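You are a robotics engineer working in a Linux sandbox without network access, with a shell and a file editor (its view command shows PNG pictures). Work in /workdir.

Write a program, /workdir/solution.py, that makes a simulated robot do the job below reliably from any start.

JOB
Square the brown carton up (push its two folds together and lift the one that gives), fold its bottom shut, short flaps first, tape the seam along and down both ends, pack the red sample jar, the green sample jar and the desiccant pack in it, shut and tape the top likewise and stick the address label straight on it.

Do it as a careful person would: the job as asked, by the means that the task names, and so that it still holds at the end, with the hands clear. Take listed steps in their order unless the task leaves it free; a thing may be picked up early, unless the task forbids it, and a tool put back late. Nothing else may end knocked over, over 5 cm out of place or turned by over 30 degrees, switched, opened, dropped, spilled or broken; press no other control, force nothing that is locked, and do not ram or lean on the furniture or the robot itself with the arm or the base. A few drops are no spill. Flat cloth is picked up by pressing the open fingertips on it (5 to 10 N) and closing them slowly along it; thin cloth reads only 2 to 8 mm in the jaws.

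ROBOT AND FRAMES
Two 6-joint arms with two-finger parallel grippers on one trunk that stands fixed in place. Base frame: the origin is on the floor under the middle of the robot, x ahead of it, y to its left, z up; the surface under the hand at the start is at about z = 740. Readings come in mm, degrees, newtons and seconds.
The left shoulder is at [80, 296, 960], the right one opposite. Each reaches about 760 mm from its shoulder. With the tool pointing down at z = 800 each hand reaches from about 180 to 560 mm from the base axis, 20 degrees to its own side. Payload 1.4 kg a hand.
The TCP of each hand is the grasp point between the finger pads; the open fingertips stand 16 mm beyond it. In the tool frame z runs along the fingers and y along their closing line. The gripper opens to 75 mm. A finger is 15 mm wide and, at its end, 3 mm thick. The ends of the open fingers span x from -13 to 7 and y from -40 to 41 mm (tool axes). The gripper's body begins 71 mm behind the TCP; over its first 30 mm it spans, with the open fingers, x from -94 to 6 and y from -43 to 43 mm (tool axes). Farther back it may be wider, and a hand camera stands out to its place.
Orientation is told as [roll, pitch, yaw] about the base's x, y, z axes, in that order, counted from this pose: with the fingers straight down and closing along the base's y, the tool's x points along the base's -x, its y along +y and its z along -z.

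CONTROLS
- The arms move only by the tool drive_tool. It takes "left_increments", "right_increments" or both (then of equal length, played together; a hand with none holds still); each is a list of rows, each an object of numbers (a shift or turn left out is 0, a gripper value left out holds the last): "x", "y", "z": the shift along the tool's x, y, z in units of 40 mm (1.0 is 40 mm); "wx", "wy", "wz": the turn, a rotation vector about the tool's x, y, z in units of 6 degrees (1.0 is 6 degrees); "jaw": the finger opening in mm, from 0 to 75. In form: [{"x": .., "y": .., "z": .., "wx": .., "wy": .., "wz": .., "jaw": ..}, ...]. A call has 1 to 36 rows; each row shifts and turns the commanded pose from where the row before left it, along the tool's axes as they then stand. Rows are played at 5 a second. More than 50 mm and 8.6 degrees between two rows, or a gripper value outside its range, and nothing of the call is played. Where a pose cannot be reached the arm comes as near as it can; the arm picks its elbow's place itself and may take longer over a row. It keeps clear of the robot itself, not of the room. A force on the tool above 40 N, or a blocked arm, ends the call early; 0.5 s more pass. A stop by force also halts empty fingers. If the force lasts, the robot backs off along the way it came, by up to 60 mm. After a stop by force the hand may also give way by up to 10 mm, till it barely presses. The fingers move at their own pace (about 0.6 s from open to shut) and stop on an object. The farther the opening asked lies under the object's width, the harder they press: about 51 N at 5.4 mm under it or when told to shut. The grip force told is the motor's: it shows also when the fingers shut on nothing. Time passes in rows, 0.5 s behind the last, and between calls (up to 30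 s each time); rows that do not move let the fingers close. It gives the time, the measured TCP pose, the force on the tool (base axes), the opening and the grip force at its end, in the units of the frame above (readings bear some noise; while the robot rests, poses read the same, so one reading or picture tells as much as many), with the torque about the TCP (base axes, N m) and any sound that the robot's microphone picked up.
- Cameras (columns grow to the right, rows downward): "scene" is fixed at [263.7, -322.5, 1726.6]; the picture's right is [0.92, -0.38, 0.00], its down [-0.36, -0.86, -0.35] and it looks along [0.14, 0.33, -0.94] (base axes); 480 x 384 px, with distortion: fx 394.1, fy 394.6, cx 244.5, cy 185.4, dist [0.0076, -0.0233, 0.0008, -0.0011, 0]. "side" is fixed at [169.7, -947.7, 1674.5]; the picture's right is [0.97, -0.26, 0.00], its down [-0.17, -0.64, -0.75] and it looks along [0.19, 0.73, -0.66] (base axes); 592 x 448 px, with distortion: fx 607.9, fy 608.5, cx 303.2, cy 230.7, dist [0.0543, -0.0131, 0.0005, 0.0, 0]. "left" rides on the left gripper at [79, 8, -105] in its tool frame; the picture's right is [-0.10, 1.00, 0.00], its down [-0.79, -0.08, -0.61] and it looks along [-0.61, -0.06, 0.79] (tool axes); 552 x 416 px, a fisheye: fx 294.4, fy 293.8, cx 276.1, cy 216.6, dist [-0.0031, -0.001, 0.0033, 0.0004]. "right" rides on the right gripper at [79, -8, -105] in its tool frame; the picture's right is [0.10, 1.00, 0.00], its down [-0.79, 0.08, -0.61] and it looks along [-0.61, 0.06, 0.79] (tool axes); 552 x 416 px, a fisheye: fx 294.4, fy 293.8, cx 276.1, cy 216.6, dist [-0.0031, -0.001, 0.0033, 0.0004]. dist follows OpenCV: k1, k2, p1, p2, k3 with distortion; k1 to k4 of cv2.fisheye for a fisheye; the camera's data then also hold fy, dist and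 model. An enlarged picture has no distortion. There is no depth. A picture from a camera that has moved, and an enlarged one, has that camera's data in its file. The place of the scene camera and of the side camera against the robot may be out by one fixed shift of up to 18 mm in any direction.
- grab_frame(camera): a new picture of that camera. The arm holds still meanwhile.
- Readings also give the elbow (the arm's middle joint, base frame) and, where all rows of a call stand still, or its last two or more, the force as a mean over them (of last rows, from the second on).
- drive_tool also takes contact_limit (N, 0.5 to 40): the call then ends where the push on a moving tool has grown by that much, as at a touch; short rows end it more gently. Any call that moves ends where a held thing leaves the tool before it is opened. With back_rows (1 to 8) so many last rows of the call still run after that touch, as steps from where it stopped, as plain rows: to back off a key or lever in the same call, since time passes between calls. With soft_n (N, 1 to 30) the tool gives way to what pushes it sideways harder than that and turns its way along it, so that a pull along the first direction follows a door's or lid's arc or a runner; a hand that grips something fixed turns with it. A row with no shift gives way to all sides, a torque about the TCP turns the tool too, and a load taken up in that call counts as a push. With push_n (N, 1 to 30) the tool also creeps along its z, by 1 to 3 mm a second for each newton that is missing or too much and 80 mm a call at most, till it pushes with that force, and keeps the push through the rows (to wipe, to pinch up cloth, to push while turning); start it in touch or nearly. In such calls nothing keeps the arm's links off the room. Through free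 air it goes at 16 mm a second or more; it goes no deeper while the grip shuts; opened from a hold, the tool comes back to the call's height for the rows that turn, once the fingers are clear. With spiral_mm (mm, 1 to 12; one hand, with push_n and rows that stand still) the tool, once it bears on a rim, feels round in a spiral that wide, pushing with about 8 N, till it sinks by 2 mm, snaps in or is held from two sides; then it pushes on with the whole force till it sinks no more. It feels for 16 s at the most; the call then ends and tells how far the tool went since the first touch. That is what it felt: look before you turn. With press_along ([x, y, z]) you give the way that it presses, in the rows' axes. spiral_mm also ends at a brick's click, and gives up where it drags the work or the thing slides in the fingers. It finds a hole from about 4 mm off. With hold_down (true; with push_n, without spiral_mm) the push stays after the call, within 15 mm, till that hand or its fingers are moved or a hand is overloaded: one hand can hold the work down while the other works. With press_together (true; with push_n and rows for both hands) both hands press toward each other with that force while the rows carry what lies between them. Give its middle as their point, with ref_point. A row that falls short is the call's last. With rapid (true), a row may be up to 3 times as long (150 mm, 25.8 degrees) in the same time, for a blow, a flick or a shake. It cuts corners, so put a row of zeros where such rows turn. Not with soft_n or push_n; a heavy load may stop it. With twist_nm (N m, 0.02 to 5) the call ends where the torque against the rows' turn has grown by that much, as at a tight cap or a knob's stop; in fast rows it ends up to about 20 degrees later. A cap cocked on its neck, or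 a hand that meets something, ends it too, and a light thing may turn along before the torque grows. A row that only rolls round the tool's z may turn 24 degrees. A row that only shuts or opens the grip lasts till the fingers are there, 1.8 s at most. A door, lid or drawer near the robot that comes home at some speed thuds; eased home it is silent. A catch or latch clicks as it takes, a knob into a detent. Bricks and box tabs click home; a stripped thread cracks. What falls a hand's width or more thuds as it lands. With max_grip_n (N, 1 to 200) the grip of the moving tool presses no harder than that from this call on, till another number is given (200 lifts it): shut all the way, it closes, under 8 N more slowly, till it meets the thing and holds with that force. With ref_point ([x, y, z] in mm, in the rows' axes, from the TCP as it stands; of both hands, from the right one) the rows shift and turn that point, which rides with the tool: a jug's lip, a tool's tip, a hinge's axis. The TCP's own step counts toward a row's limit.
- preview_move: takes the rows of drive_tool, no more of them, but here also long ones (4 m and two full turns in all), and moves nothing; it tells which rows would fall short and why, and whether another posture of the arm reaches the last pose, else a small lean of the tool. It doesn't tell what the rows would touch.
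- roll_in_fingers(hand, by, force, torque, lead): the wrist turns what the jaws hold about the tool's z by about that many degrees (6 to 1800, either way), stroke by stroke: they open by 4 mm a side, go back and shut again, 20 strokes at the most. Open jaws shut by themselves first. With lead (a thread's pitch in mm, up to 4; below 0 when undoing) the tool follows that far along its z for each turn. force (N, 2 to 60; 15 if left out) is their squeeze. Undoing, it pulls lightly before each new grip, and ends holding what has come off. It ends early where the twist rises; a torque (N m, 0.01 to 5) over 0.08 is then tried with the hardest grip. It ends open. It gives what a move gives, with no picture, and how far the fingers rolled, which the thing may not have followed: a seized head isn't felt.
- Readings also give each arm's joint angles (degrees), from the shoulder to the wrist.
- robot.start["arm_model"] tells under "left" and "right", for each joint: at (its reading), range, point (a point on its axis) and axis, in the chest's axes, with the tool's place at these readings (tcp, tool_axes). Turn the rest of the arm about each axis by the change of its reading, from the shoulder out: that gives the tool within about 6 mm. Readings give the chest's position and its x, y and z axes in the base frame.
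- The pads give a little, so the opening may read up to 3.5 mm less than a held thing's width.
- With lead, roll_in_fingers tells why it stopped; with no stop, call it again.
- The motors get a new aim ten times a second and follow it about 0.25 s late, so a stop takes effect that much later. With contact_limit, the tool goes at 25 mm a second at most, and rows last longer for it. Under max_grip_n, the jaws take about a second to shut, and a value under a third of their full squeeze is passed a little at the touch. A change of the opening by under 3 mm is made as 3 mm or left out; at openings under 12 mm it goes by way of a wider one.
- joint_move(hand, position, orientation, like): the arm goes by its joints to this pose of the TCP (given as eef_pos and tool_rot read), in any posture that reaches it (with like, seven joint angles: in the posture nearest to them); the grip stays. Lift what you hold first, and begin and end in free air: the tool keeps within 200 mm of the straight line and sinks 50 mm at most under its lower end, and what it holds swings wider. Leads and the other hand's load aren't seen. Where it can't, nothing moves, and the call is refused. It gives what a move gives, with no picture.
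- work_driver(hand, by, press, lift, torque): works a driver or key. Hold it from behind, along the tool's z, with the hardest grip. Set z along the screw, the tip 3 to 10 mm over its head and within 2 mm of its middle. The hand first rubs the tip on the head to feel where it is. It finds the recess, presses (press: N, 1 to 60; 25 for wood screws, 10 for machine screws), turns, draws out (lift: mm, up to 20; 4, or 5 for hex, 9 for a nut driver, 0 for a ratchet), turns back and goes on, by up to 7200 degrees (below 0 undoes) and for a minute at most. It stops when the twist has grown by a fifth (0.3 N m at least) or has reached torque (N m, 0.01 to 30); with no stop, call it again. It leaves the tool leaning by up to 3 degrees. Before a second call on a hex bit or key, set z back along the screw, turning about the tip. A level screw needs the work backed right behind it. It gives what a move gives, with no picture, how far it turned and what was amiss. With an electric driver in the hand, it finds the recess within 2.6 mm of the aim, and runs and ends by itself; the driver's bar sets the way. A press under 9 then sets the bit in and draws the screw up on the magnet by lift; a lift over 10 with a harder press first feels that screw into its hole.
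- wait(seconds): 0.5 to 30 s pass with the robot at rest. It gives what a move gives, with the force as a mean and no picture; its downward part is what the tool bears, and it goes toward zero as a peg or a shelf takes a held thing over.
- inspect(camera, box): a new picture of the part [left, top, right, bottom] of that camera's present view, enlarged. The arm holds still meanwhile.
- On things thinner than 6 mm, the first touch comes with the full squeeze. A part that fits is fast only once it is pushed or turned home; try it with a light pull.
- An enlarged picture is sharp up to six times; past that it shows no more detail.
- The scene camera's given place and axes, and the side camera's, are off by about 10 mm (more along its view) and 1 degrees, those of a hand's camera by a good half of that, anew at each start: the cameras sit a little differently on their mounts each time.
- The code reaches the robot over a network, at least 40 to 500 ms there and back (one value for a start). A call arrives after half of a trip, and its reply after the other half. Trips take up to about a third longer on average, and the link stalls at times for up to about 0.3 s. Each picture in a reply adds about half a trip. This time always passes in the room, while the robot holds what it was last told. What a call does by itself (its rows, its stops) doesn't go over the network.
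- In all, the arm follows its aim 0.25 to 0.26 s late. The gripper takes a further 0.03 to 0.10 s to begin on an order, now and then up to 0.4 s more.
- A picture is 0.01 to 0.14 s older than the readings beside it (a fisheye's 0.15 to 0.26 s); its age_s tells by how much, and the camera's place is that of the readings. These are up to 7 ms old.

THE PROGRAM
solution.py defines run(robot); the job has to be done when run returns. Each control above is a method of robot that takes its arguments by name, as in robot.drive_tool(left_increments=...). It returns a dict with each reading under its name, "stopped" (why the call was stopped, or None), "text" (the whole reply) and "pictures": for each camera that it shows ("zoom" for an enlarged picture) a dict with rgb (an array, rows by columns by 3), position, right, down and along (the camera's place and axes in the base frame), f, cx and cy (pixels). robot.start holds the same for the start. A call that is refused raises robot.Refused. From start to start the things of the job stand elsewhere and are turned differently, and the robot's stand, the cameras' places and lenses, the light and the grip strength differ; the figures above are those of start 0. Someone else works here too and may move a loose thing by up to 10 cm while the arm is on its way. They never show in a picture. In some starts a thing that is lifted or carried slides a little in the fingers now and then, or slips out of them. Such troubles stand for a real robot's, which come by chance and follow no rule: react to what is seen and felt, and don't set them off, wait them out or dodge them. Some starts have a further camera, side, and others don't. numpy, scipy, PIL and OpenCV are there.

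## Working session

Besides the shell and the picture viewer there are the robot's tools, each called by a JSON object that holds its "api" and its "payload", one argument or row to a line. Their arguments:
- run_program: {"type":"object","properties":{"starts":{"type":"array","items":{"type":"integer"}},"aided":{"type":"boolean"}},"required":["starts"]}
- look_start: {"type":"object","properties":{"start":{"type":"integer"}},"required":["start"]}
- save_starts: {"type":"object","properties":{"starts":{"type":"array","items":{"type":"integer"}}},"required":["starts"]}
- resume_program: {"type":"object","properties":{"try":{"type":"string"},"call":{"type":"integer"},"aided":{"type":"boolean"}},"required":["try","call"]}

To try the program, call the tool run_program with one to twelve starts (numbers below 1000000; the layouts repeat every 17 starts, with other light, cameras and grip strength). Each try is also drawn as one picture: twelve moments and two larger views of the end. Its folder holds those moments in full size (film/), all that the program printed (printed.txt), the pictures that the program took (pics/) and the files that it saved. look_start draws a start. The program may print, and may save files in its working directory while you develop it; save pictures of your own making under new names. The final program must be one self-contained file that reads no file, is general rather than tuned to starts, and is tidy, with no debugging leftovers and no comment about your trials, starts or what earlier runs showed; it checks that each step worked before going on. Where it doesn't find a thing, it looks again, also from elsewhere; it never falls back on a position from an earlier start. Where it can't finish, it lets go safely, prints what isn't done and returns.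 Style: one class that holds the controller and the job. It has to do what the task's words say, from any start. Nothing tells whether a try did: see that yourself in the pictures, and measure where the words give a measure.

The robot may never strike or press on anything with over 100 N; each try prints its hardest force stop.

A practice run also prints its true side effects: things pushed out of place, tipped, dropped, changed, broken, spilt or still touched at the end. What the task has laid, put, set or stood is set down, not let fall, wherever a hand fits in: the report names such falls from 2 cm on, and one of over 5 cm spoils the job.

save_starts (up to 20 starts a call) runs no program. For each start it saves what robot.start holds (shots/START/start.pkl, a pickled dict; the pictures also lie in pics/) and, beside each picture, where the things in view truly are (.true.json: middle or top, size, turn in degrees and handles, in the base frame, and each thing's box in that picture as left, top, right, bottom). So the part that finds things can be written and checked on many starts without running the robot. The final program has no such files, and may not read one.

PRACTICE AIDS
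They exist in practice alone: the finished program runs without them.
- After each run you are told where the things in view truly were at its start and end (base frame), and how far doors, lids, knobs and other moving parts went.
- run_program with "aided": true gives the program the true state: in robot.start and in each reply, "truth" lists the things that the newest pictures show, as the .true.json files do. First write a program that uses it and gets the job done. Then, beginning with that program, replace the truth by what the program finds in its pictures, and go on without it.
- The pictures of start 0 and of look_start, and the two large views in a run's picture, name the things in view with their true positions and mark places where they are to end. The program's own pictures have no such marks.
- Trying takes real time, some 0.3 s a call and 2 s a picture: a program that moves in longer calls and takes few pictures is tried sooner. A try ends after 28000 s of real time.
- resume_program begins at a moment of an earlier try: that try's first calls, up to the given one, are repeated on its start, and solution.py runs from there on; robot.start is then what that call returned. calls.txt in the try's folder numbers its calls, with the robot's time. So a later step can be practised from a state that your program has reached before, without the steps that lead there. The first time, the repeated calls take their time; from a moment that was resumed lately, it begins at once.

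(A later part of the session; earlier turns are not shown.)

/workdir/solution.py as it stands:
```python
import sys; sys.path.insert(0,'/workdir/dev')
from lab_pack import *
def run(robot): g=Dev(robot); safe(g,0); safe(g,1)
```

```bash
cd /workdir; cat src/e_close.py
```

```text
    # ---- folding the flaps

    def facing(self, heading):
        """Describe the standing carton from the end that lies nearest to a heading."""
        if abs(wrap(self.carton[2] - heading)) > 90:
            self.carton[2] += 180
            self.carton[4:] = np.roll(self.carton[4:], 2)
        self.carton[2] = heading + wrap(self.carton[2] - heading)
        return self.carton[:3].copy()

    def on_flap(self, place, side, angle, along=102, pitch=80, force=0, up=0, back=0, radius=55):
        """A hand that pinches a long flap at some angle; with a force it folds the flap and holds the carton down."""
        bend, (c, s) = rx(side * angle), cs(self.carton[3])
        point = vec(-80 * c * side, 80 * s * side, HINGE[self.stance] + up) + bend @ (along, CARD / 2 * side, radius)
        torque = side * (.5 - .055 * force * cs(angle)[1]) * (force > 0) * EX
        return local(place, point, bend @ aim(180, pitch), -force * EZ, (0, 0, back), torque)

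    def bring(self, heading, shift=0, slack=0):
        """Slide and turn the standing carton to a station: shut, between the fingertips; open, by a long flap."""
        for _ in range(4):
            now, goal = self.facing(heading), self.stations[heading] - shift * EY
            if norm((now - goal) * (.7, 1, 2.5)) < self.slack + slack and now[0] > self.near_edge + 85 * (heading == TAPING):
                return
            self.make_room()
            if self.shut():
                self.drag(goal)
                self.locate()
                continue
            goal = now + (goal - now) / max(1, abs(goal[2] - now[2]) / 70)

            def path(grasp):
                hand, side, turn, along, pitch = grasp
                angle = self.carton[5 + side]

                def at(share, up, back=0):
                    return self.on_flap(now + (goal - now) * share + (0, 0, turn), side * round(cs(turn)[0]), angle,
                                        along, pitch, 0, up, back)

                return {hand: [at(0, 30, 45), at(0, 0), *(at(f, 4) for f in np.linspace(0, 1, 6)), at(1, -2), at(1, 30, 45)]}

            grasps = product((RIGHT, LEFT), (-1, 1), (0, 180), (0, 40, -40, 90), (20, 35, 50, 65))
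            (hand, path), = path(self.choose(sorted(grasps, key=lambda g: abs(g[3])), path)).items()
            self.approach({hand: path[0]}, 60)
            self.move({hand: path[1]})
            self.pinch_card(hand)
            self.expect(goal)
            self.move({hand: path[2:-1]}, hold=1)
            self.grip(hand, 50)
            self.move({hand: path[-1]})
            self.locate()
        raise RuntimeError('the carton does not get to its station')

    def fold_pair(self, place, flaps, hinge, reach, torque, end, postures):
        """Overbend the flaps to the left and right of a place, both at once so that the carton does not slide.
        One that is ahead is pressed nearer to its hinge and harder."""
        rest = dict(zip(HANDS, self.carton[flaps]))
        first = min(rest.values())

        def tip(hand, change, angle, off=4, share=0):
            lead = max(min(rest[hand], 60) - angle, 0)
            (c, s), side, radius = cs(angle + lead), SIDE[hand], reach - lead / 3.5
            point = (0, side * (hinge[0] - radius * s + off * c), HINGE[self.stance] + hinge[1] + radius * c + off * s)
            axes = aim(*vec(*postures[hand]) + (side * change[0], change[1] - max(angle - 70, 0) / 5, 0))
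            return local(place, point, axes, vec(0, -side * c, -s) * share * torque / radius)

        def tips(change):
            moments = [(first, 40), (first, 10), (first, 4, .3),
                       *((angle, 4, min(1, .3 + (angle - first) / 10)) for angle in np.linspace(first + 3, end, 15)),
                       (end - 20, 4), (end - 40, 10), (end - 50, 45)]
            return {hand: [tip(hand, change, *moment) for moment in moments] for hand in HANDS}

        paths = tips(self.choose(product((0, 15, 30), (0, -7, -14)), tips, opening=0))
        self.approach({hand: path[0] for hand, path in paths.items()}, 0)
        self.move({hand: path[1:-3] for hand, path in paths.items()}, step=8, hold=2)
        self.carton[flaps] = end * .55
        self.expect()
        self.move({hand: path[-3:] for hand, path in paths.items()})

    def fold_short(self):
        self.bring(90, slack=20)
        self.fold_pair(self.facing(90) - (0, 0, 90), [5, 7], (116, -3), 62, 330, 124,
                       {LEFT: (-90, 52, 0), RIGHT: (90, 52, 0)})

    def roll_flap(self, flap, rest):
        """Pinch a long flap and fold it as far as it takes to get onto the short ones."""
        self.move({LEFT: flap(rest)})
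        self.pinch_card(LEFT)
        self.move({LEFT: [flap(angle, force=5) for angle in np.linspace(rest, 35, 4)]}, step=8, turn=4)
        require(self.miss(LEFT) < 18, 'a long flap has jammed')

    def overbend(self, flap):
        self.move({LEFT: [flap(55, force=5), flap(77, force=5)]}, step=8, turn=5, hold=1)
        self.move({LEFT: [flap(60, force=2), flap(40)]}, step=8, turn=5)

    def fold_far(self):
        """Overbend the far long flap, while the right hand's open fingers keep the short ones down."""
        self.bring(90)
        place, rest = self.facing(90), self.carton[4]
        flap, heading = partial(self.on_flap, place, -1), -92 if self.tries[self.stance, 'fold_far'] < 2 else -102

        def wedge(height, pitch, y, force=0):
            return local(place, (0, y, HINGE[self.stance] + height), aim(heading, pitch), -force * EZ)

        self.approach({LEFT: flap(rest, 160, up=15), RIGHT: wedge(105, 26, 30)}, {LEFT: 50, RIGHT: 75})
        self.move({RIGHT: [wedge(60, 14, 38), wedge(30, 8, 50), wedge(-28, 4, 57, 6)]}, step=12)
        self.roll_flap(flap, rest)
        self.move({LEFT: [flap(angle, force=5) for angle in (29, 29, 36, 48)],
                   RIGHT: [wedge(-18, 4, 57), wedge(12, 7, 56), wedge(55, 14, 46), wedge(105, 26, 33)]}, turn=5)
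        self.park(RIGHT)
        self.overbend(flap)
        self.expect(flaps=(40, 85, self.carton[6], 85))
        self.grip(LEFT, 30)
        self.move({LEFT: flap(40, 160, up=15)}, step=20)

    def fold_near(self):
        """Overbend the near long flap, and turn the carton by it for taping."""
        self.bring(90)
        place, goal = self.facing(90), self.stations[TAPING] + (0, 0, 180)
        (far, rest), flap = self.carton[[4, 6]], partial(self.on_flap, place, 1)
        require(far > 22, 'the far flap is open')
        self.approach({LEFT: flap(rest, 160, up=15)}, 50)
        self.roll_flap(flap, rest)
        self.overbend(flap)
        self.expect(goal, flaps=(far, 85, 40, 85))
        flap = partial(self.on_flap, goal, 1, 40)
        self.move({LEFT: [*(self.on_flap(at, 1, 40, up=8) for at in np.linspace(place, goal, 6)), flap(up=-2)]}, turn=5)
        self.grip(LEFT, 24)
        self.move({LEFT: flap(115, radius=105)}, step=20)

    def press_long(self):
        """Press both long flaps right down, so that they come to rest within one hand's span."""
        self.bring(TAPING)
        self.fold_pair(self.facing(TAPING), [6, 4], (81, 0), 58, 600, 90, {LEFT: (-45, 62, -30), RIGHT: (90, 58, 50)})

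    # ---- taping

    @staticmethod
    def wielding(grasp, roller, axes, force=(0, 0, 0), weight=4.3):
        """The right hand on the gun, whose roller is to be at a point and press with a force."""
        shift, turn = grasp
        torque = np.cross(axes @ (BALANCE - ROLLER) / 1000, weight * EZ)
        return way(roller, axes @ turn, force + weight * EZ, (ROLLER - shift) @ turn, torque)

    def on_gun(self, grasp, place, up=0, weight=0):
        return self.wielding(grasp, spot(place, ROLLER + (29 + up) * EZ), rz(place[2]), weight=weight)

    def plan_gun(self, grasp, *places):
        return {RIGHT: [self.on_gun(grasp, place, up) for place in places for up in (0, 85)]}

    def take_gun(self, grasp):
        place = self.place['gun']
        self.transit(RIGHT, self.on_gun(grasp, place, 85), jaw=62)
        self.confirm('gun', RIGHT)
        self.move({RIGHT: self.on_gun(grasp, place, -4)}, step=10, hold=1)
        self.grip(RIGHT, 0)
        require(17 < self.width(RIGHT) < 27, 'the gun is not in the fingers')
        del self.things['gun']
        self.held = RIGHT, 'gun', partial(self.lay_gun, place)
        self.gun_home = place if self.gun_home is None else self.gun_home
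        pitch = rotvec(rz(-place[2]) @ self.pose(RIGHT)[1] @ grasp[1].T)[1]
        self.grasp, self.load[RIGHT] = (grasp[0], ry(pitch) @ grasp[1]), (GUN - grasp[0]) @ grasp[1]

    def sight_gun(self, lifted):
        """See how the gun sits in the fingers: lying, how deep; lifted, how far it has rocked."""
        camera, (shift, turn) = self.view(self.shoot(RIGHT)), self.grasp
        position, axes = self.pose(RIGHT, camera['joints'])

        def grasp(x):
            return shift + x * (1, 1, not lifted), ry(x[2] * lifted) @ turn

        def score(x):
            shift, turn = grasp(x)
            return self.overlap(camera, [(hue, position + (points - 29 * EZ - shift) @ turn @ axes.T) for hue, points in ROLL])

        x = climb(score, (0, 0, 0), (6, 3, 5))[0]
        self.grasp = grasp(x)
        require(norm(x) < 15, 'the gun has slid in the fingers')

    def lay_gun(self, place, over=90):
        self.transit(RIGHT, self.on_gun(self.grasp, place, over, 4.3), step=25)
        self.move({RIGHT: [self.on_gun(self.grasp, place, 12, 4.3), self.on_gun(self.grasp, place)]}, step=8, turn=4, hold=1)
        self.note('gun', place)
        self.release(RIGHT, 62)
        self.move({RIGHT: self.on_gun(self.grasp, place, 85)})

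    def swing_gun(self):
        """Push the end of the handle round toward the robot."""
        start, end = (spot(self.place['gun'], point) for point in ((-40, -35, 28), (-25, 65, 28)))
        self.touch([(start, 40, 0), (start, 0, 0), (end, 0, 0), (end, 40, 0)], product((-30, 0, -60), (25, 45)), 0, ('gun',))
        self.look_for('gun')

    def shift_gun(self, goal):
        def plan(grasp):
            return self.plan_gun(grasp, self.place['gun'], goal)

        if self.best(FORWARD, plan, without=('gun',), opening=62) is None:
            self.swing_gun()
        self.take_gun(self.choose(FORWARD, plan, without=('gun',), opening=62))
        self.move({RIGHT: self.on_gun(self.grasp, self.place['gun'], 20, 4.3)}, step=10)
        self.lay_gun(goal, 20)
        self.look_for('gun')

    def gun_astray(self):
        return self.gun_home is not None and norm((self.place['gun'] - self.gun_home) * (1, 1, 2)) > 25

    def return_gun(self):
        self.look_for('gun')
        self.shift_gun(self.gun_home)

    def ready_gun(self, zone, grasps):
        """See that the gun lies clear of a zone, and so that it can be taken by some grasps."""
        def fits(place, margin, grasps):
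            bounds = self.bounds('gun', place)
            gap = min(distance(zone, bounds).min(), distance(corners(bounds).reshape(-1, 3), self.things['placard']).min())
            return gap > 2 * margin and all(self.room(self.plan_gun(grasp, place), ('gun',), 62) > margin for grasp in grasps)

        if fits(self.place['gun'], 4, grasps):
            return
        now = self.place['gun']
        places = [vec(x, now[1] + y, heading) for x in np.arange(max(self.near_edge + 10, 280), 540, 20)
                  for y in range(-160, 121, 20) for heading in (-5, 10, 25, 35, 45)]
        places.sort(key=lambda place: norm(spot(place, BALANCE) - spot(now, BALANCE)) + abs(place[2] - 30))
        wishes = [(margin, [FORWARD[1], *wanted]) for wanted in ([REVERSED], grasps) for margin in (10, 5)]
        goal = next((place for wish in wishes for place in places if fits(place, *wish)), None)
        require(goal is not None, 'there is no place for the gun')
        self.shift_gun(goal)

    def tape(self):
        """Hold the long flaps shut and run the gun up the far end, along the seam and down the near end."""
        self.bring(TAPING)
        self.look_for('gun')
        self.ready_gun(self.make_room(), [REVERSED])
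        place, top = self.facing(TAPING), HINGE[self.stance] + CARD
        turn, aside = rz(place[2]), 3

        def roller(x, z, lean, push=0, weight=0):
            point = spot(place, (x, aside * (z > 0), top + z))
            return self.wielding(self.grasp, point, turn @ rx(90) @ rz(lean - 90), turn @ (push, 0, -weight))

        def rolling():
            return (self.point(RIGHT, (ROLLER - self.grasp[0]) @ self.grasp[1]) - spot(place, top * EZ)) @ turn

        def astride(x, y, z, force=0):
            return local(place, (x, y, top + z), aim(0, 32 + z / 12), -force * EZ)

        def amid(heading, z, push=0):
            return local(place, (-15, 4, top + z), aim(heading, 52 + z / 8, -60), push * (heading / 10 - 6) * EZ)

        amid = partial(amid, self.choose((-60, -55, -50, -45), lambda heading: {LEFT: [amid(heading, 30)]}, good=5))
        self.approach({LEFT: astride(-75, 0, 100)}, 75)
        self.move({LEFT: [astride(-75, 0, 50 * (1 - f), 14 * f) for f in np.linspace(0, 1, 6)]}, step=10)
        self.move({LEFT: [astride(-75, 0, 0, force) for force in (22, 22, 14)]}, step=10, jaw=45)
        self.rival = self.stance, self.carton.copy()
        self.expect(flaps=[90] * 4)
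        self.take_gun(REVERSED)
        self.sight_gun(False)
        self.move({RIGHT: self.on_gun(self.grasp, self.place['gun'], 90, 4.3)}, step=12)
        self.transit(RIGHT, roller(165, -50, 8), step=25)
        self.sight_gun(True)
        self.move({RIGHT: [roller(131, -50, 8), roller(131, -50, 8, -5)]}, step=6, hold=2)
        self.move({RIGHT: [roller(131, -30, 8, -6), roller(131, -8, 8, -6)]}, step=6)
        self.move({RIGHT: [roller(131, -8, 8), roller(135, 34, 14), roller(102, 34, 14)]}, step=8, hold=1)
        self.move({RIGHT: [roller(102, 12, 14), roller(102, 12, 14, 0, 8)]}, step=6, hold=1)
        self.probe()
        require(abs(rolling()[2] - 12) < 10, 'the roller is not on top')
        aside -= rolling()[1]
        self.move({RIGHT: [roller(106, 12, 14, 0, 8), roller(52, 12, 15, 0, 10)]}, step=6)
        self.probe()
        self.move({LEFT: [astride(-75, 0, 0), astride(-92, 0, 28), astride(-140, 60, 60)]}, step=12)
        self.park(LEFT)
        for legs in (((-20, 20, 9),), ((-55, 25, 9), (-88, 35, 8))):
            aside -= .7 * rolling()[1]
            self.move({RIGHT: [roller(x, 12, lean, 0, weight) for x, lean, weight in legs]}, step=7, hold=1)
            self.probe()
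        astray = rolling() - (-88, 0, 12)
        self.move({RIGHT: roller(-109 - astray[0], 12, 35, 0, 8)}, step=6, hold=1)
        self.probe()
        top, aside = top + astray[2], 0
        self.move({RIGHT: [roller(-106, 14, 35), roller(-112, 26, 42), roller(-146, 22, 50), roller(-146, -16, 55)]}, step=6)
        self.transit(LEFT, amid(30), jaw=0)
        self.move({LEFT: [amid(0), amid(0, 1)]}, step=8)
        self.probe()
        self.move({RIGHT: [roller(-131, -16, 55), roller(-131, -16, 55, 5.5)]}, step=6, hold=1)
        self.probe()
        self.move({RIGHT: roller(-131, -55, 58, 5.5)}, step=6, hold=1)
        self.probe()
        self.move({RIGHT: roller(-131, -55, 36, 5)}, step=6, turn=4)
        self.probe()
        self.move({RIGHT: [roller(-131, -55, 36), roller(-170, -55, 45)]}, step=10)
        self.probe()
        self.stroked = True
        self.move({LEFT: [amid(0), amid(30)]})
        self.park(LEFT)
        self.move({RIGHT: roller(-170, 100, 25)}, step=10)
        self.lay_gun(self.place['gun'])

    def inspect_tape(self):
        """See whether the tape runs along the whole seam and far enough down both ends."""
        place, top = self.facing(TAPING), HINGE[self.stance] + CARD

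        def taped(camera, points):
            lines = spot(place, np.array(points)[:, None] + np.outer((-50, -8, 8, 50), EY))
            return (sample(camera['warm'], project(camera, lines)) @ (-1, 1, 1, -1) > .4).all()

        self.transit(RIGHT, (*self.pose(RIGHT, LOOKOUT), np.zeros(6)))
        far, near = ([(x, 0, top - z) for z in (14, 23, 32, 41)] for x in (118.4, -118.4))
        if (taped(self.view(self.shoot(RIGHT)), far) and taped(self.cameras[1], near)
                and taped(self.cameras[0], [(x, 0, top) for x in np.linspace(-108, 108, 19)])):
            self.taped.add(self.stance)
        self.stroked = False

    # ---- turning over

    def roll_quarter(self):
        """Squeeze the long walls, with the hands level so that their tips grip, and roll the carton a quarter turn."""
        heading, along, low, high, goal, shift, stance = {
            INVERTED: (TAPING, 0, 117, 118.4, moved(self.stations[ROLLING], -14, 0), 14, ON_END),
            ON_END: (ROLLING, -44, 118.4, 98, vec(480, self.stations[TAPING][1] + 15, -38), 0, UPRIGHT)}[self.stance]
        self.bring(heading, slack=16 * (self.stance == ON_END))
        start = moved(self.facing(heading), along, 0)

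        def squeeze(posture, angle, up=0, force=8, out=0, weight=0):
            aside, (turn, roll), base = posture
            axes = {LEFT: aim(turn, 78, roll), RIGHT: ry(base + angle) @ rx(90) @ DOWN @ ry(12.5)}
            place, height = start + (goal - aside * vec(.8, 1, 0) - start) * angle / 90, vec(low, high) @ cs(angle) + up
            return {hand: local(place, (0, side * (83.4 + out), height), axes[hand], (0, -side * force, weight), (-5, 0, 16))
                    for hand, side in SIDE.items()}

        def plan(posture):
            return both(*(squeeze(posture, *moment) for moment in ((0, 15, 0, 30), (0,), (45,), (90, -3), (90, 15, 0, 30))))

        postures = product((0, 15, 30), ((-45, -45), (-41, -55), (-47, -75), (-47, -100)), (248, 243, 253, 238, 233))
        posture = self.choose(postures, plan, good=6, without=('carton', 'gun', *GOODS))
        self.make_room(plan(posture))
        at = partial(squeeze, posture)
        self.approach(at(0, 15, 0, 30), {LEFT: 0, RIGHT: 60})
        self.move(both(at(0, 0, 0, 5), at(0, 0, 0, -1), at(0)), step=6, hold=1)
        require(max(map(self.miss, HANDS)) < 20, 'the carton is not between the fingers')
        self.rival, self.stance = (self.stance, self.carton.copy()), stance
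        self.expect(moved(goal - posture[0] * vec(.8, 1, 0), shift, 0), 90, [90 * (stance == ON_END)] * 4)
        for angles in ((0, 10, 20), (30, 40, 50), (60, 70, 80, 90)):
            self.move(both(*(at(angle, 16, weight=.9) for angle in angles)), step=10, turn=4)
            self.probe()
            require(max(map(self.miss, HANDS)) < 25, 'the carton has slipped')
        self.move(both(at(90, -3), at(90, -1, 0), at(90, 0, 0, 10), at(90, 15, 0, 30)), step=8)

    def probe(self, at=None):
        pass
```

```bash
cd /workdir; cat src/f_fill.py src/g_label.py
```

```text
    # ---- the goods

    def look_for(self, name):
        """Find a thing again, from above where it was and then from further off."""
        last = self.place[name]
        hand = RIGHT if name == 'gun' or last[1] < -40 else LEFT
        middle = spot(last, (100 * (name == 'gun'), 0, 0))
        self.park(OTHER[hand])
        for shift, height in (((0, 0, 0), 290), ((0, 0, 0), 380), ((-60, -60, 0), 330), ((-60, 80, 0), 330)):
            place = self.find(name, self.look_from_above(hand, middle + shift, height), last)
            if place is not None:
                return self.note(name, place)
        self.park(hand)
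        place = self.find(name, self.view(self.shoot('scene')))
        require(place is not None, f'the {name} is lost')
        self.note(name, place)

    def confirm(self, name, hand):
        """Make sure, from the waiting hand, that a thing has not been moved."""
        camera, last = self.view(self.shoot(hand)), self.place[name]
        seen, (x, y) = self.find(name, camera, last), last[:2] - camera['position'][:2]
        doubt = 34 if name == 'gun' else 20, 10, 12
        if seen is not None and norm(wrap(seen - last, vec(2000, 2000, 180)) @ rz(np.degrees(np.arctan2(y, x))) / doubt) > 1:
            self.note(name, seen)
            raise RuntimeError(f'the {name} has been moved')

    def inside(self, place):
        """Whether a place lies in the open carton."""
        return self.stance == UPRIGHT and (abs(vec(*(place - self.carton[:3])[:2], 0) @ rz(self.carton[2])) < (115, 80, 1)).all()

    def holding(self, name, place, pitch, share=0):
        """A hand on one of the goods, or some share of the way up into the free; the place's heading is the hand's."""
        up = 2 * CARD + 188 * share if self.inside(place) else 70 * share
        return local(place, up * EZ + ((-17, 0, 19) if name == 'pack' else (0, 0, 30)), aim(0, max(pitch, up / 3.5 - 27)), at=(-4, 0, 2))

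    def plan_grasp(self, name, hand, pitch, place):
        return {hand: [self.holding(name, place, pitch, share) for share in (0, .25, .65, 1)]}

    def grasp_at(self, name, place, hand, pitch, least=2, beside=()):
        """The place with the heading from which a hand best gets at one of the goods there, or None."""
        headings = (place[2], wrap(place[2] + 180)) if name == 'pack' else sorted(range(-90, 121, 15), key=abs)
        return self.best([vec(*place[:2], heading) for heading in headings], partial(self.plan_grasp, name, hand, pitch),
                         least=least, without=(name,), opening=68, beside=beside)

    def carry(self, name, hand, pitch, pick, drop):
        path = self.plan_grasp(name, hand, pitch, pick)[hand]
        self.park(OTHER[hand])
        self.transit(hand, path[-1], jaw=70)
        self.confirm(name, hand)
        self.move({hand: path[-2::-1]}, step=10, hold=1)
        self.grip(hand, 0, max_grip_n=30)
        self.held = hand, name, partial(self.set_down, name, hand, pitch, pick)
        self.load[hand] = (corners(self.things.pop(name))[0] - path[0][0]) @ path[0][1]
        require(18 < self.width(hand) < 56, f'the {name} is not in the fingers')
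        self.move({hand: path[1:]})
        self.set_down(name, hand, pitch, drop)

    def set_down(self, name, hand, pitch, place):
        path = self.plan_grasp(name, hand, pitch, place)[hand]
        self.transit(hand, path[-1], step=25)
        self.move({hand: path[-2::-1]}, step=10, hold=1)
        require(self.width(hand) > 15, f'the {name} has slipped')
        self.note(name, place)
        self.release(hand, min(self.width(hand) + 14, 75))
        self.move({hand: path[1:]})

    def touch(self, moments, postures, opening, without):
        """Take the fingertips of the handier hand through some moments: (point, height over it, push)."""
        def plan(option):
            return {option[0]: [way(point + up * EZ, aim(*option[1]), -push * EZ) for point, up, push in moments]}

        (hand, path), = plan(self.choose(product(HANDS, postures), plan, without=without, opening=opening)).items()
        self.park(OTHER[hand])
        self.transit(hand, shifted(path[0], 25 * EZ), jaw=opening)
        self.move({hand: [*path, shifted(path[-1], 25 * EZ)]}, step=6)

    def level_pack(self):
        """See from two sides how the pack has fallen, and tip it over if it stands on an edge or an end."""
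        near = self.place['pack']
        cameras = [self.look_from_above(RIGHT if near[1] < -40 else LEFT, near + (0, y, 0), 330) for y in (65, -65)]
        fits = []
        for length, width, height, weight in ((45, 24, 24, 1), (45, 12, 48, .8), (24, 12, 90, .6)):
            parts = [('white', 2, 0, 0, length, width), ('white', -1, 0, 0, length + 12, width + 12)]
            place, score = self.match(cameras, near, (170, 170), TABLE + height - 2, parts, range(0, 180, 6),
                                      without=[self.things['feeder'], self.things['placard']])
            fits.append((score * weight, place, height))
        score, place, height = max(fits, key=lambda fit: fit[0])
        self.fallen = score > .25 and height > 24 and not self.inside(place) and self.tries[self.stance, 'level_pack'] % 4
        if self.fallen:
            others = joined(boxes for name, boxes in self.things.items() if name != 'pack')
            landings = np.array([spot(place, (0, side * (12 + height / 2), 12)) for side in (1, -1)])
            side = 1 - 2 * np.minimum(distance(landings, others), landings[:, 0] - self.near_edge).argmax()
            start, end = (spot(place, (0, side * y, .8 * height)) for y in (-50, 18))
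            self.things['pack'] = box(spot(place, height / 2 * EZ), place[2], (45, 12, height / 2))
            self.touch([(start, 40, 0), (start, 0, 0), (end, 0, 0), (end, 40, 0)],
                       product((0, -30, 30, 60, -60), (20, 40, 55)), 0, ('pack',))
            self.note('pack', moved(place, 0, side * (12 + height / 2)))

    def push_out(self, name, others):
        """Push a thing with the fingers' straight edge to where it is easier to grasp; they may reach under the label."""
        now, (centres, frames, halves) = self.place[name], self.things['feeder']
        feeder = centres + vec((0, 0, 0), (0, 0, 42)), frames, halves + vec((0, 0, 0), (12, 12, -18))
        outline = corners(self.things[name])[0] if name == 'pack' else drum(*now[:2], 25, TABLE, TABLE + 40)
        rise = np.ptp(outline[:, 2]) - 10

        def worth(push):
            shift = rz(push[0]) @ (push[1], 0, 0)
            halfway, there = (distance(outline + shift * share, others).min() for share in (.5, 1))
            x, y, _ = now + shift
            return min(there, 45) + 5 * min(halfway, 0) - np.hypot(x - 380, y - 60) / 4 - 9 * max(self.near_edge + 50 - x, 0)

        def plan(option):
            (heading, length), hand, sway, lean = option
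            axes, rear = ry(lean) @ rx(sway) @ aim(180, 0), ((outline - now) @ rz(heading))[:, 0].min()
            back, aside = rise * np.tan(np.radians((max(lean, 0), sway)))
            start = vec(rear - 14 - back, np.clip(aside / 2, -9, 9), 10 + 13 * abs(cs(sway)[1]))
            end = start + (length + 10, 0, 0)
            points = start - 70 * axes[:, 2], start, (start + end) / 2, end, end - 14 * EX - 70 * axes[:, 2]
            return {hand: [local((*now[:2], heading), point, axes) for point in points]}

        pushes = sorted(product(range(0, 360, 15), (45, 85)), key=worth, reverse=True)[:26]
        options = list(product(pushes, HANDS, (0, 35, -35, 18, -18, 60, -60), (0, 25, -25, 45)))
        for opening, least in ((22, -2), (0, -9)):
            option = self.best(options, plan, good=2, least=least, without=(name, 'feeder'), beside=[feeder], opening=opening)
            if option:
                break
        require(option, f'the {name} cannot be got at')
        (hand, path), = plan(option).items()
        self.park(OTHER[hand])
        self.transit(hand, path[0], jaw=opening)
        self.move({hand: path[1:]}, step=7)
        self.note(name, now + rz(option[0][0]) @ (option[0][1], 0, 0))

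    def put_aside(self, name, zone):
        """Move one of the goods to a free spot beside a zone, if it can be to one from which it can be packed."""
        now, reach = self.place[name], 20 * (name == 'pack')
        others = joined(boxes for other, boxes in self.things.items() if other != name)
        spots = np.array(list(product(np.arange(max(self.near_edge + 40 + reach, 280), 620, 20),
                                      np.arange(-440, self.place['label'][1] + 200, 20), [TABLE + 20])))
        spots = spots[(cdist(spots, zone).min(1) > 42 + reach) & (distance(spots, others) > 44 + reach)]
        crowded = np.maximum(62 + reach - distance(spots, others), 0)
        spots = spots[np.argsort(norm(spots[:, :2] - now[:2]) + 2 * norm(spots[:, :2] - (330, -30)) + 20 * crowded)]
        picks = [(hand, pitch, self.grasp_at(name, now, hand, pitch)) for hand in HANDS for pitch in (10, 25, 40, 48)]
        picks = sorted((pick for pick in picks if pick[2] is not None),
                       key=lambda pick: -min(6, self.room(self.plan_grasp(name, *pick), (name,), 68)))
        if not picks:
            return self.push_out(name, others)
        station = self.stations[SLOTS[name][0]]
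        carton = box(spot(station, 92 * EZ), station[2], (119, 84, 92))
        for handy, at, heading in product((True, False), spots, (60, 30, 90, 0) if name == 'pack' else [0]):
            place = vec(*at[:2], heading)
            if not handy or self.grasp_at(name, place, RIGHT, SLOTS[name][2], 6, [carton]) is not None:
                for hand, pitch, pick in picks:
                    drop = self.grasp_at(name, place, hand, pitch)
                    if drop is not None:
                        return self.carry(name, hand, pitch, pick, drop)
        raise RuntimeError(f'there is no free spot for the {name}')

    def pack(self):
        """Set the next of the goods into the carton, or first bring it nearer if it lies too far off."""
        name = GOODS[len(self.packed)]
        heading, ahead, pitch = SLOTS[name]
        self.bring(heading)
        zone = self.make_room()
        self.look_for(name)
        pick = self.grasp_at(name, self.place[name], RIGHT, pitch)
        if pick is not None:
            self.carry(name, RIGHT, pitch, pick, moved(self.facing(heading), ahead, 0))
        elif not self.inside(self.place[name]):
            return self.put_aside(name, zone)
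        self.packed.append(name)
        del self.things[name]

    # ---- the label

    def see_label(self, origin, axes):
        """The label's place in a plane over the carton, or None."""
        camera = self.view(self.shoot('scene', origin, 200))
        camera |= {'position': (camera['position'] - origin) @ axes, 'axes': axes.T @ camera['axes']}
        parts = [('bare', 2, 0, 0, 57, 38), ('bare', -1, 0, 0, 69, 50)]
        place, score = self.match([camera], (0, 0), (95, 70), 0, parts, range(-24, 25, 4), 1)
        return place if score > .5 else None

    def take_label(self):
        """Pinch the end that stands out from the feeder and draw the label off; the carton may have to make way."""
        self.look_for('label')
        feeder = self.place['label']

        def plan(option):
            self.things['carton'] = self.boards(np.r_[self.stations[TAPING] - option[0] * EY, self.carton[3:]])
            return {LEFT: [local(feeder, (x, 0, z), aim(0, *option[1:])) for x, z in ((-95, 82), (-40, 72), (-70, 84), (-110, 160))]}

        option = self.choose(product((0, 40, 70, 100), (65, 55), (90, -90)), plan, without=('feeder',), opening=48)
        path = plan(option)[LEFT]
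        self.expect()
        self.bring(TAPING, option[0])
        self.transit(LEFT, path[0], jaw=48)
        self.move({LEFT: path[1]}, step=8, hold=1)
        sheet = np.array(list(product((-17, 40, 97), (-38, 38), [0]))) @ (rz(feeder[2]) @ ry(40)).T
        self.load[LEFT], self.held = TIP + sheet @ path[-1][1], (LEFT, 'label', partial(self.return_label, path))
        self.grip(LEFT, 0)
        self.move({LEFT: path[2:]}, step=10)

    def return_label(self, path):
        self.transit(LEFT, shifted(path[-1], 30 * EZ), step=20)
        self.move({LEFT: [shifted(path[1], 85 * EZ), path[1]]}, step=8)
        self.release(LEFT, 20)
        self.move({LEFT: path[0]})

    def stick_label(self):
        """Lay the label on a long flap, along the seam, and pin it there while the left hand lets go."""
        if not self.held:
            self.take_label()
        place, top = self.facing(TAPING), HINGE[UPRIGHT] + CARD
        roll = -90 * np.sign(self.load[LEFT][-1, 1])

        def lay(x, z):
            return local(place, (x, 0, top + z), aim(0, 70, roll))

        def pin(z, force=0):
            return local(place, (36, 0, top + z), aim(108, 35), -force * EZ)

        self.transit(LEFT, lay(-40, 110), step=20)
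        self.move({LEFT: lay(-35, 75)}, step=8, hold=3)
        axes = rz(place[2]) @ ry(37)
        seen = self.see_label(self.point(LEFT) + axes @ (40, 0, 0), axes)
        if seen is None:
            self.release(LEFT, 0)
        require(seen is not None, 'the label is not in the fingers')
        place = moved(place, 0, -38 - seen[1], -seen[2])
        self.move({LEFT: [lay(-35, 70), lay(-32, 50), lay(-35, 30), lay(-38, 18)]}, step=6)
        self.probe()
        self.transit(RIGHT, pin(40), jaw=0)
        self.move({RIGHT: [pin(0), pin(0, 8)]}, step=8, hold=1)
        self.release(LEFT, 12)
        self.labelled = 'laid'
        self.move({LEFT: [lay(-80, 18), lay(-140, 60)]}, step=8)
        self.move({RIGHT: [pin(0), pin(40)]})

    def press_label(self):
        """Make sure that the label lies straight, and press it down all over."""
        place, top = moved(self.facing(TAPING), 0, -38), HINGE[UPRIGHT] + CARD
        seen = self.see_label(spot(place, top * EZ), rz(place[2]))
        require(seen is not None and abs(seen[2]) < 8, 'the label does not lie straight on the carton')
        place, dab = moved(place, *seen), ((9, 0), (0, 0), (0, 10), (0, 10), (0, 10), (9, 0))
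        for opening, way_along in ((16, -1), (56, 1)):
            self.touch([(spot(place, (x * way_along, 0, top)), *moment) for x in np.linspace(-48, 48, 6) for moment in dab],
                       [(place[2], pitch) for pitch in (15, 30)], opening, ('carton',))
            self.probe()
        self.labelled = 'stuck'
```

```bash
cd /workdir; cat dev/lg.sh; grep -h -i "TROUBLE" runs/09[0-9]_*/log.txt runs/10[0-9]_*/log.txt runs/089_*/log.txt | sed 's/^#[0-9]* //' | cut -c1-210 | sed 's/[0-9]\+/N/g' | sort | uniq -c | sort -rn | head -50
```

```text
#!/bin/bash
# lg.sh RUN STARTS [regex to keep]: compact log
for s in ${2//,/ }; do echo "=== $s"
sed 's/array//g; s/  */ /g; s/\[ /[/g; s/\] z=/]z/; s/tilt=/t/; s/ require:[0-9]*//; s/\. / /g' /workdir/runs/$1_start$s/log.txt | grep -v "${X:-^#[0-9]* [lr] tip\| roller,\|TRUE\|SOUND\|probe\|815.0 0 }" | grep "${3:-.}" | cut -c1-${W:-170} | awk '/ -> /{printf " >%s", $NF; next}{printf "\n%s", $0}END{print ""}'
done
     17 TROUBLE the carton is not seen as expected locate:N measure:N require:N
     14 TROUBLE the left hand cannot reach [N. -N. N.] open_flat:N drag:N approach:N transit:N
     12 TROUBLE no posture fits stand_up:N choose:N require:N
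     10 TROUBLE no posture fits tape:N bring:N drag:N choose:N require:N
      9 TROUBLE the label is not in the fingers stick_label:N require:N
      7 TROUBLE the tube does not get square lock_tube:N require:N
      7 TROUBLE no posture fits pack:N put_aside:N draw_out:N touch:N choose:N require:N
      6 TROUBLE the flap is not in the fingers fold_short:N bring:N pinch_card:N require:N
      6 TROUBLE the carton has been moved fold_near:N bring:N approach:N glance:N
      6 TROUBLE no posture fits open_flat:N make_room:N put_aside:N draw_out:N touch:N choose:N require:N
      5 TROUBLE the right hand cannot reach [ N. -N. N.] fold_far:N approach:N transit:N
      5 TROUBLE the red has been moved pack:N carry:N confirm:N
      5 TROUBLE the pack has been moved pack:N put_aside:N carry:N confirm:N
      5 TROUBLE the left hand cannot reach [N.  N. N.] lock_tube:N transit:N
      5 TROUBLE no posture fits stick_label:N take_label:N bring:N drag:N choose:N require:N
      5 TROUBLE no posture fits pack:N put_aside:N push_out:N choose:N require:N
      5 TROUBLE a move fell short recover:N withdraw:N move:N play:N drive:N
      4 TROUBLE a move fell short pack:N carry:N transit:N play:N drive:N
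      3 TROUBLE the pack is not in the fingers open_flat:N make_room:N put_aside:N carry:N require:N
      3 TROUBLE stopped in row N (left hand): the force on the tool passed its limit at N N (the readings are from after the stop); the commanded pose is n lock_tube:N move:N play:N drive:N
      3 TROUBLE stopped in row N (left hand): the force on the tool passed its limit at N N (the readings are from after the stop); the commanded pose is  open_flat:N open_tube:N move:N play:N drive:N
      2 TROUBLE the red has been moved open_flat:N make_room:N put_aside:N carry:N confirm:N
      2 TROUBLE the pack has been moved pack:N carry:N confirm:N
      2 TROUBLE the left hand cannot reach [N. N. N.] lock_tube:N transit:N
      2 TROUBLE the gun has been moved open_flat:N make_room:N ready_gun:N shift_gun:N take_gun:N confirm:N
      2 TROUBLE the green is not in the fingers open_flat:N make_room:N put_aside:N carry:N require:N
      2 TROUBLE the green has been moved open_flat:N make_room:N put_aside:N carry:N confirm:N
      2 TROUBLE the carton has been moved pack:N bring:N approach:N glance:N
      2 TROUBLE the carton does not get to its station fold_short:N bring:N
      2 TROUBLE stopped in row N (right hand): the held thing left the tool; the commanded pose is now the measured one pack:N carry:N set_down:N transit:N play:N drive:N
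      2 TROUBLE stopped in row N (left hand): the held thing left the tool; the commanded pose is now the measured one pack:N put_aside:N carry:N set_down:N move:N play:N drive:N
      2 TROUBLE stopped in row N (left hand): the force on the tool passed its limit at N N (the readings are from after the stop); the commanded pose is  lock_tube:N approach:N transit:N play:N drive:N
      2 TROUBLE stopped in row N (left hand): the arm was blocked; the commanded pose is now the measured one recover:N play:N drive:N
      2 TROUBLE stopped in row N (left hand): the arm was blocked (hand on something outside); the commanded pose is now the measured one open_flat:N drag:N move:N play:N drive:N
      2 TROUBLE no posture fits stick_label:N take_label:N choose:N require:N
      2 TROUBLE no free way for the left hand fold_near:N bring:N approach:N transit:N require:N
      2 TROUBLE a move fell short tape:N move:N play:N drive:N
      1 TROUBLE the roller is not on top tape:N require:N
      1 TROUBLE the right hand cannot reach [ N. -N.  N.] fold_far:N move:N
      1 TROUBLE the red is not in the fingers open_flat:N make_room:N put_aside:N carry:N require:N
      1 TROUBLE the red has been moved pack:N put_aside:N carry:N confirm:N
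      1 TROUBLE the pack is not in the fingers pack:N carry:N require:N
      1 TROUBLE the pack has been moved open_flat:N make_room:N put_aside:N carry:N confirm:N
      1 TROUBLE the gun has slid in the fingers tape:N sight_gun:N require:N
      1 TROUBLE the green has been moved pack:N carry:N confirm:N
      1 TROUBLE the carton is not seen as expected fold_short:N bring:N locate:N measure:N require:N
      1 TROUBLE the carton has been moved press_long:N fold_pair:N approach:N glance:N
      1 TROUBLE stopped in row N (right hand): the held thing left the tool; the commanded pose is now the measured one tape:N move:N play:N drive:N
      1 TROUBLE stopped in row N (right hand): the held thing left the tool; the commanded pose is now the measured one tape:N lay_gun:N transit:N play:N drive:N
      1 TROUBLE stopped in row N (right hand): the held thing left the tool; the commanded pose is now the measured one tape:N lay_gun:N move:N play:N drive:N
```

```bash
cd /workdir; cat dev/dry.py | head -70; grep -n "nudge\|surveyed\|probe" -r src dev/*.py | grep -v "^dev/packer.py" | grep -v "self.probe()" | cut -c1-160; awk 'length>120' dev/packer.py | wc -l; awk 'length>130' dev/packer.py | wc -l
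```

```text
"python3 dry.py STARTS : runs solution.py on the kinematic stand-in, believing what is expected"
import sys,os,glob,json,importlib; sys.path[:0]=['/workdir/dev','/workdir']; os.makedirs('/tmp/dry',exist_ok=True); os.chdir('/tmp/dry')
import hz,packer
from hz import *
from fake import Fake
def layout(s):
    l={}
    for f in glob.glob(f'/workdir/shots/{s}/**/*.true.json',recursive=True):
        d=json.load(open(f)); l.update({t['name']:t for t in(d if isinstance(d,list) else d['things'])})
    P=lambda n,d=0:vec(*l[n]['centre'][:2],wrap(l[n]['yaw']+d)); a,b=(vec(*l['brown carton '+n]['centre']) for n in('left wall','back wall')) if 'brown carton' not in l else (0,0)
    flat=moved(P('brown carton'),80,0,90) if 'brown carton' in l else moved((*a[:2],np.degrees(np.arctan2(*(a-b)[1::-1]))-90),0,-115)
    G=pickle.load(open('/workdir/dev/guns.pkl','rb'))
    return flat,dict(label=P('address label',90),red=P('red sample jar'),green=P('green sample jar'),pack=P('desiccant pack'),gun=G.get(s,vec(flat[0]-65,flat[1]-369,10)))
AP=int(os.environ.get('AP',12))
class Dry(Dev):
    S=0
    def calibrate(g):
        if os.environ.get('J'): J=np.random.default_rng(g.S+int(os.environ['J'])*77); g.offset={h:J.choice((-1,1),6)*J.uniform((.3,.3,.3,1.5,1.5,1.5),(2,2,2.5,4.2,4.2,4.2)) for h in HANDS}; g.resync()
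        g.park(); g.carton=np.r_[layout(g.S)[0],2,0,0,0,0]; g.note_placard(g.carton); g.near_edge=float(os.environ.get('EDGE',[214,280,376,222,316,268,265,265,255,315,205,315,265,365,315,285,315][g.S]))
    def survey(g):
        J=np.random.default_rng(g.S+int(os.environ.get('J',0))*100)
        for n,p in layout(g.S)[1].items(): g.note(n,p+(J.uniform(-1,1,3)*((40,40,20) if n=='gun' else (6,6,3)) if os.environ.get('J') else 0))
        g.surveyed()
    def shoot(g,n,*a): return {'name':n,'warm':0,'position':np.zeros(3)}
    def view(g,p): return p
    def find(g,name,camera,near=None): return g.place[name]
    def locate(g,*a,**k): g.park(); g.rival=None; g.expect()
    def glance(g,*a): pass
    def see_label(g,*a): return np.zeros(3)
    def next_step(g):
        s=Packer.next_step(g)
        if os.environ.get('V'): hz.log('->',s and s.__name__)
        return s
    def inspect_tape(g):
        g.cameras=[{'warm':0}]*3; a,b=packer.sample,packer.project; packer.project=lambda c,p:p; packer.sample=lambda im,p:np.tile([0,1,1,0],(len(p),1))
        Packer.inspect_tape(g); packer.sample,packer.project=a,b
    def angs(g,*a,**k): pass
    def st(g,*a): pass
    def mark(g,name,quiet=False):
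        if name in('failed','end') or os.environ.get('V'): hz.log(f'== {name} call {g.robot.n} t={g.robot.t} cpu={time.process_time()-g.t0:.0f}')
    def move(g,paths,**k):
        def off(h,w): return norm(forward(h,g.solve(h,w)[0])[0]-forward(h,g.solve(h,(*w[:2],np.zeros(6)))[0])[0])
        for h,p in paths.items():
            o=[off(h,w) for w in (p if isinstance(p,list) else [p])]; f=sys._getframe(1)
            if max(o)-off(h,g.target[h])>85 or o[-1]>102: hz.log('  OFFSET',f.f_code.co_name,f.f_lineno,h,round(off(h,g.target[h])),round(max(o)),round(o[-1]))
        P={h:[g.target[h]]+(p if isinstance(p,list) else [p]) for h,p in paths.items()}; worst={}; names=[n for n in g.things if n!='carton']; f=sys._getframe(1)
        for i in range(len(P[h])-1):
            for u in(.33,.67,1):
                W={h:(p[i][0]+(p[i+1][0]-p[i][0])*u,p[i][1]@turned(rotvec(p[i][1].T@p[i+1][1])*u),p[i][2]+(p[i+1][2]-p[i][2])*u) for h,p in P.items()}
                W={h:W.get(h,g.target[h]) for h in HANDS}; B={h:g.body(h,W[h]) for h in HANDS}; Q={h:g.solve(h,W[h])[0] for h in HANDS}; o=g.offset; g.offset={h:np.zeros(6) for h in HANDS}; C=[g.body(h,q=Q[h]) for h in HANDS]; g.offset=o
                for key,v in [('hla'[u]+'hla'[w],cdist(B[LEFT][u],B[RIGHT][w]).min(initial=999)-(0,0,45)[u]-(0,0,45)[w]-5) for u in range(3) for w in range(3)]+[('HLA'[u]+'HLA'[w],cdist(C[0][u],C[1][w]).min()-(7,-5,66)[u]-(7,-5,66)[w]) for u in(0,2) for w in(0,2)]+[(h[0]+':'+n,v) for h in paths for n,v in zip(['self']+names,g.gaps(B[h],[g.things[n] for n in names])[1:])]+[(h[0]+':reach',g.solve(h,W[h])[1]) for h in paths]: worst[key]=min(worst.get(key,99),round(v))
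        worst={k:v for k,v in worst.items() if v<5 and not(f.f_code.co_name in('carry','set_down','take_gun','lay_gun','take_label') and k[2:] in(f.f_locals.get('name','gun' if 'gun' in f.f_code.co_name else 'feeder'),))}
        if worst: hz.log('  tight',f.f_code.co_name,f.f_lineno,worst)
        Packer.move(g,paths,**k)
    def point(g,h,at=TIP): t=g.target[h]; return t[0]+t[1]@at
    def miss(g,h): return 0
    def width(g,h): return g.fakew
    def pinch_card(g,h): g.grip(h,0)
    def carry(g,*a): g.fakew=48; hz.log(' carry',a[0],a[1][0]+str(a[2]),*a[3:5] if os.environ.get('V') else [a[4][:2].round()]); super().carry(*a)
    def take_gun(g,gr): g.fakew=22; super().take_gun(gr)
    def shift_gun(g,p): hz.log(' gun',g.place['gun'],p); super().shift_gun(p)
    def probe(g,*a): pass
    def sight_gun(g,l): pass
    def drag(g,p): hz.log(' drag',g.carton[:3],p); super().drag(p)
    def grip(g,h,w,**k): super().grip(h,w,**k)
if __name__=='__main__':
    hz.Dev=Dry; hz.log=lambda *a:print(*a); import solution
    for s in(range(17) if sys.argv[1]=='all' else map(int,sys.argv[1].split(','))):
        print('-- start',s,flush=True); Dry.S=s; Dry.t0=time.process_time(); solution.run(Fake(pickle.load(open(f'/workdir/shots/{s}/start.pkl','rb'))))
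src/c_see.py:441:        self.surveyed()
src/c_see.py:443:    def surveyed(self):
src/b_arm.py:120:    def nudge(self, hand, shift, **options):
src/b_arm.py:234:            probe = np.linspace(a, b, 13)
src/b_arm.py:235:            count = 1 + int(12 * max(self.rows_between(hand, u, v, step, 8) for u, v in zip(probe, probe[1:])))
src/e_close.py:348:    def probe(self, at=None):
dev/dry.py:23:        g.surveyed()
dev/dry.py:62:    def probe(g,*a): pass
dev/hz.py:114:    def probe(g,at=None):
dev/hz.py:116:        f=sys._getframe(1); g.peek('side',spot(g.carton,(0,0,HINGE[g.stance]+40)) if at is None else at,getattr(g,'pr',230)); t=g.T('address label
44
9
```

```bash
cd /workdir; cat dev/lab.py; grep -n "\-> " runs/101_start60/log.txt | tr '\n' ' '; ls runs/101_start60/shot_3[5-9]*.pkl runs/101_start60/shot_4[0-3]*.pkl | sed 's/.*shot_//; s/.pkl//' | tr '\n' ' '
```

```text
import sys; sys.path.insert(0,'/workdir/dev')
from dry import *
import hz; hz.log=print
def mk(s=0):
    Dry.S=s; Dry.t0=0; g=Dry(Fake(pickle.load(open(f'/workdir/shots/{s}/start.pkl','rb')))); g.calibrate(); g.survey(); return g
def mg(g,h,W): return ' '.join(f'{g.solve(h,w)[1]:3.0f}' for w in W)
def lim(g,h,w):
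    q,m=g.solve(h,w); return f'{m:.0f}:{q.round().astype(int)}'
def real(run,mark):
    s=int(run.split('start')[1]); g=Dev(Fake(pickle.load(open(f'/workdir/shots/{s%17}/start.pkl','rb')))); g.resume(run,str(mark)); return g
def shots(run): return sorted(int(f.split('_')[-1][:-4]) for f in glob.glob(f'/workdir/runs/{run}/shot_*.pkl'))
def marks(run): return sorted(int(f.split('_')[-1][:-4]) for f in glob.glob(f'/workdir/runs/{run}/at_[0-9]*.pkl'))
NAMES=dict(red='red sample jar',green='green sample jar',pack='desiccant pack',gun='blue tape gun',label='address label')
def truth(run,n): return pickle.load(open(f'/workdir/runs/{run}/shot_{n}.pkl','rb'))[2]
def tplace(g,run,n,name):
    t=truth(run,n).get(NAMES[name]); return (g.mine((*t['centre'][:2],t['yaw'])).round(),t['n']) if t else None
def draw(g,c,*states):
    im=c['rgb'][...,::-1].copy()
    for st,col in zip(states,((0,255,0),(0,0,255))):
        for P in corners(g.boards(st)): cv2.polylines(im,[cv2.convexHull(project(c,P).astype(np.int32))],True,col)
    return im
1:#0 t=0 -> calibrate 3:#38 t=69 -> survey 5:#45 t=81 -> open_flat 7:#80 t=165 -> open_flat 9:#96 t=207 -> lock_tube 34:#124 t=261 -> stand_up 36:#136 t=285 -> fold_short 38:#148 t=318 -> fold_far 40:#166 t=355 -> fold_near 42:#180 t=386 -> press_long 44:#191 t=410 -> tape 105:#255 t=560 -> inspect_tape 110:#261 t=572 -> roll_quarter 121:#278 t=606 -> roll_quarter 132:#295 t=640 -> pack 134:#311 t=682 -> pack 136:#326 t=710 -> pack 138:#342 t=753 -> pack 146:#373 t=814 -> pack 148:#389 t=858 -> fold_short 150:#401 t=890 -> fold_far 152:#419 t=927 -> fold_near 154:#433 t=957 -> press_long 156:#444 t=982 -> tape 222:#502 t=1118 -> inspect_tape 227:#508 t=1130 -> stick_label 234:#540 t=1208 -> press_label 243:#555 t=1262 -> return_gun 245:#577 t=1306 -> done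 35 351 352 353 355 357 37 371 372 373 375 378 38 387 388 389 39 392 393 399 400 401 404 405 41 417 418 419 421 43 431 432 433 436 437 
```

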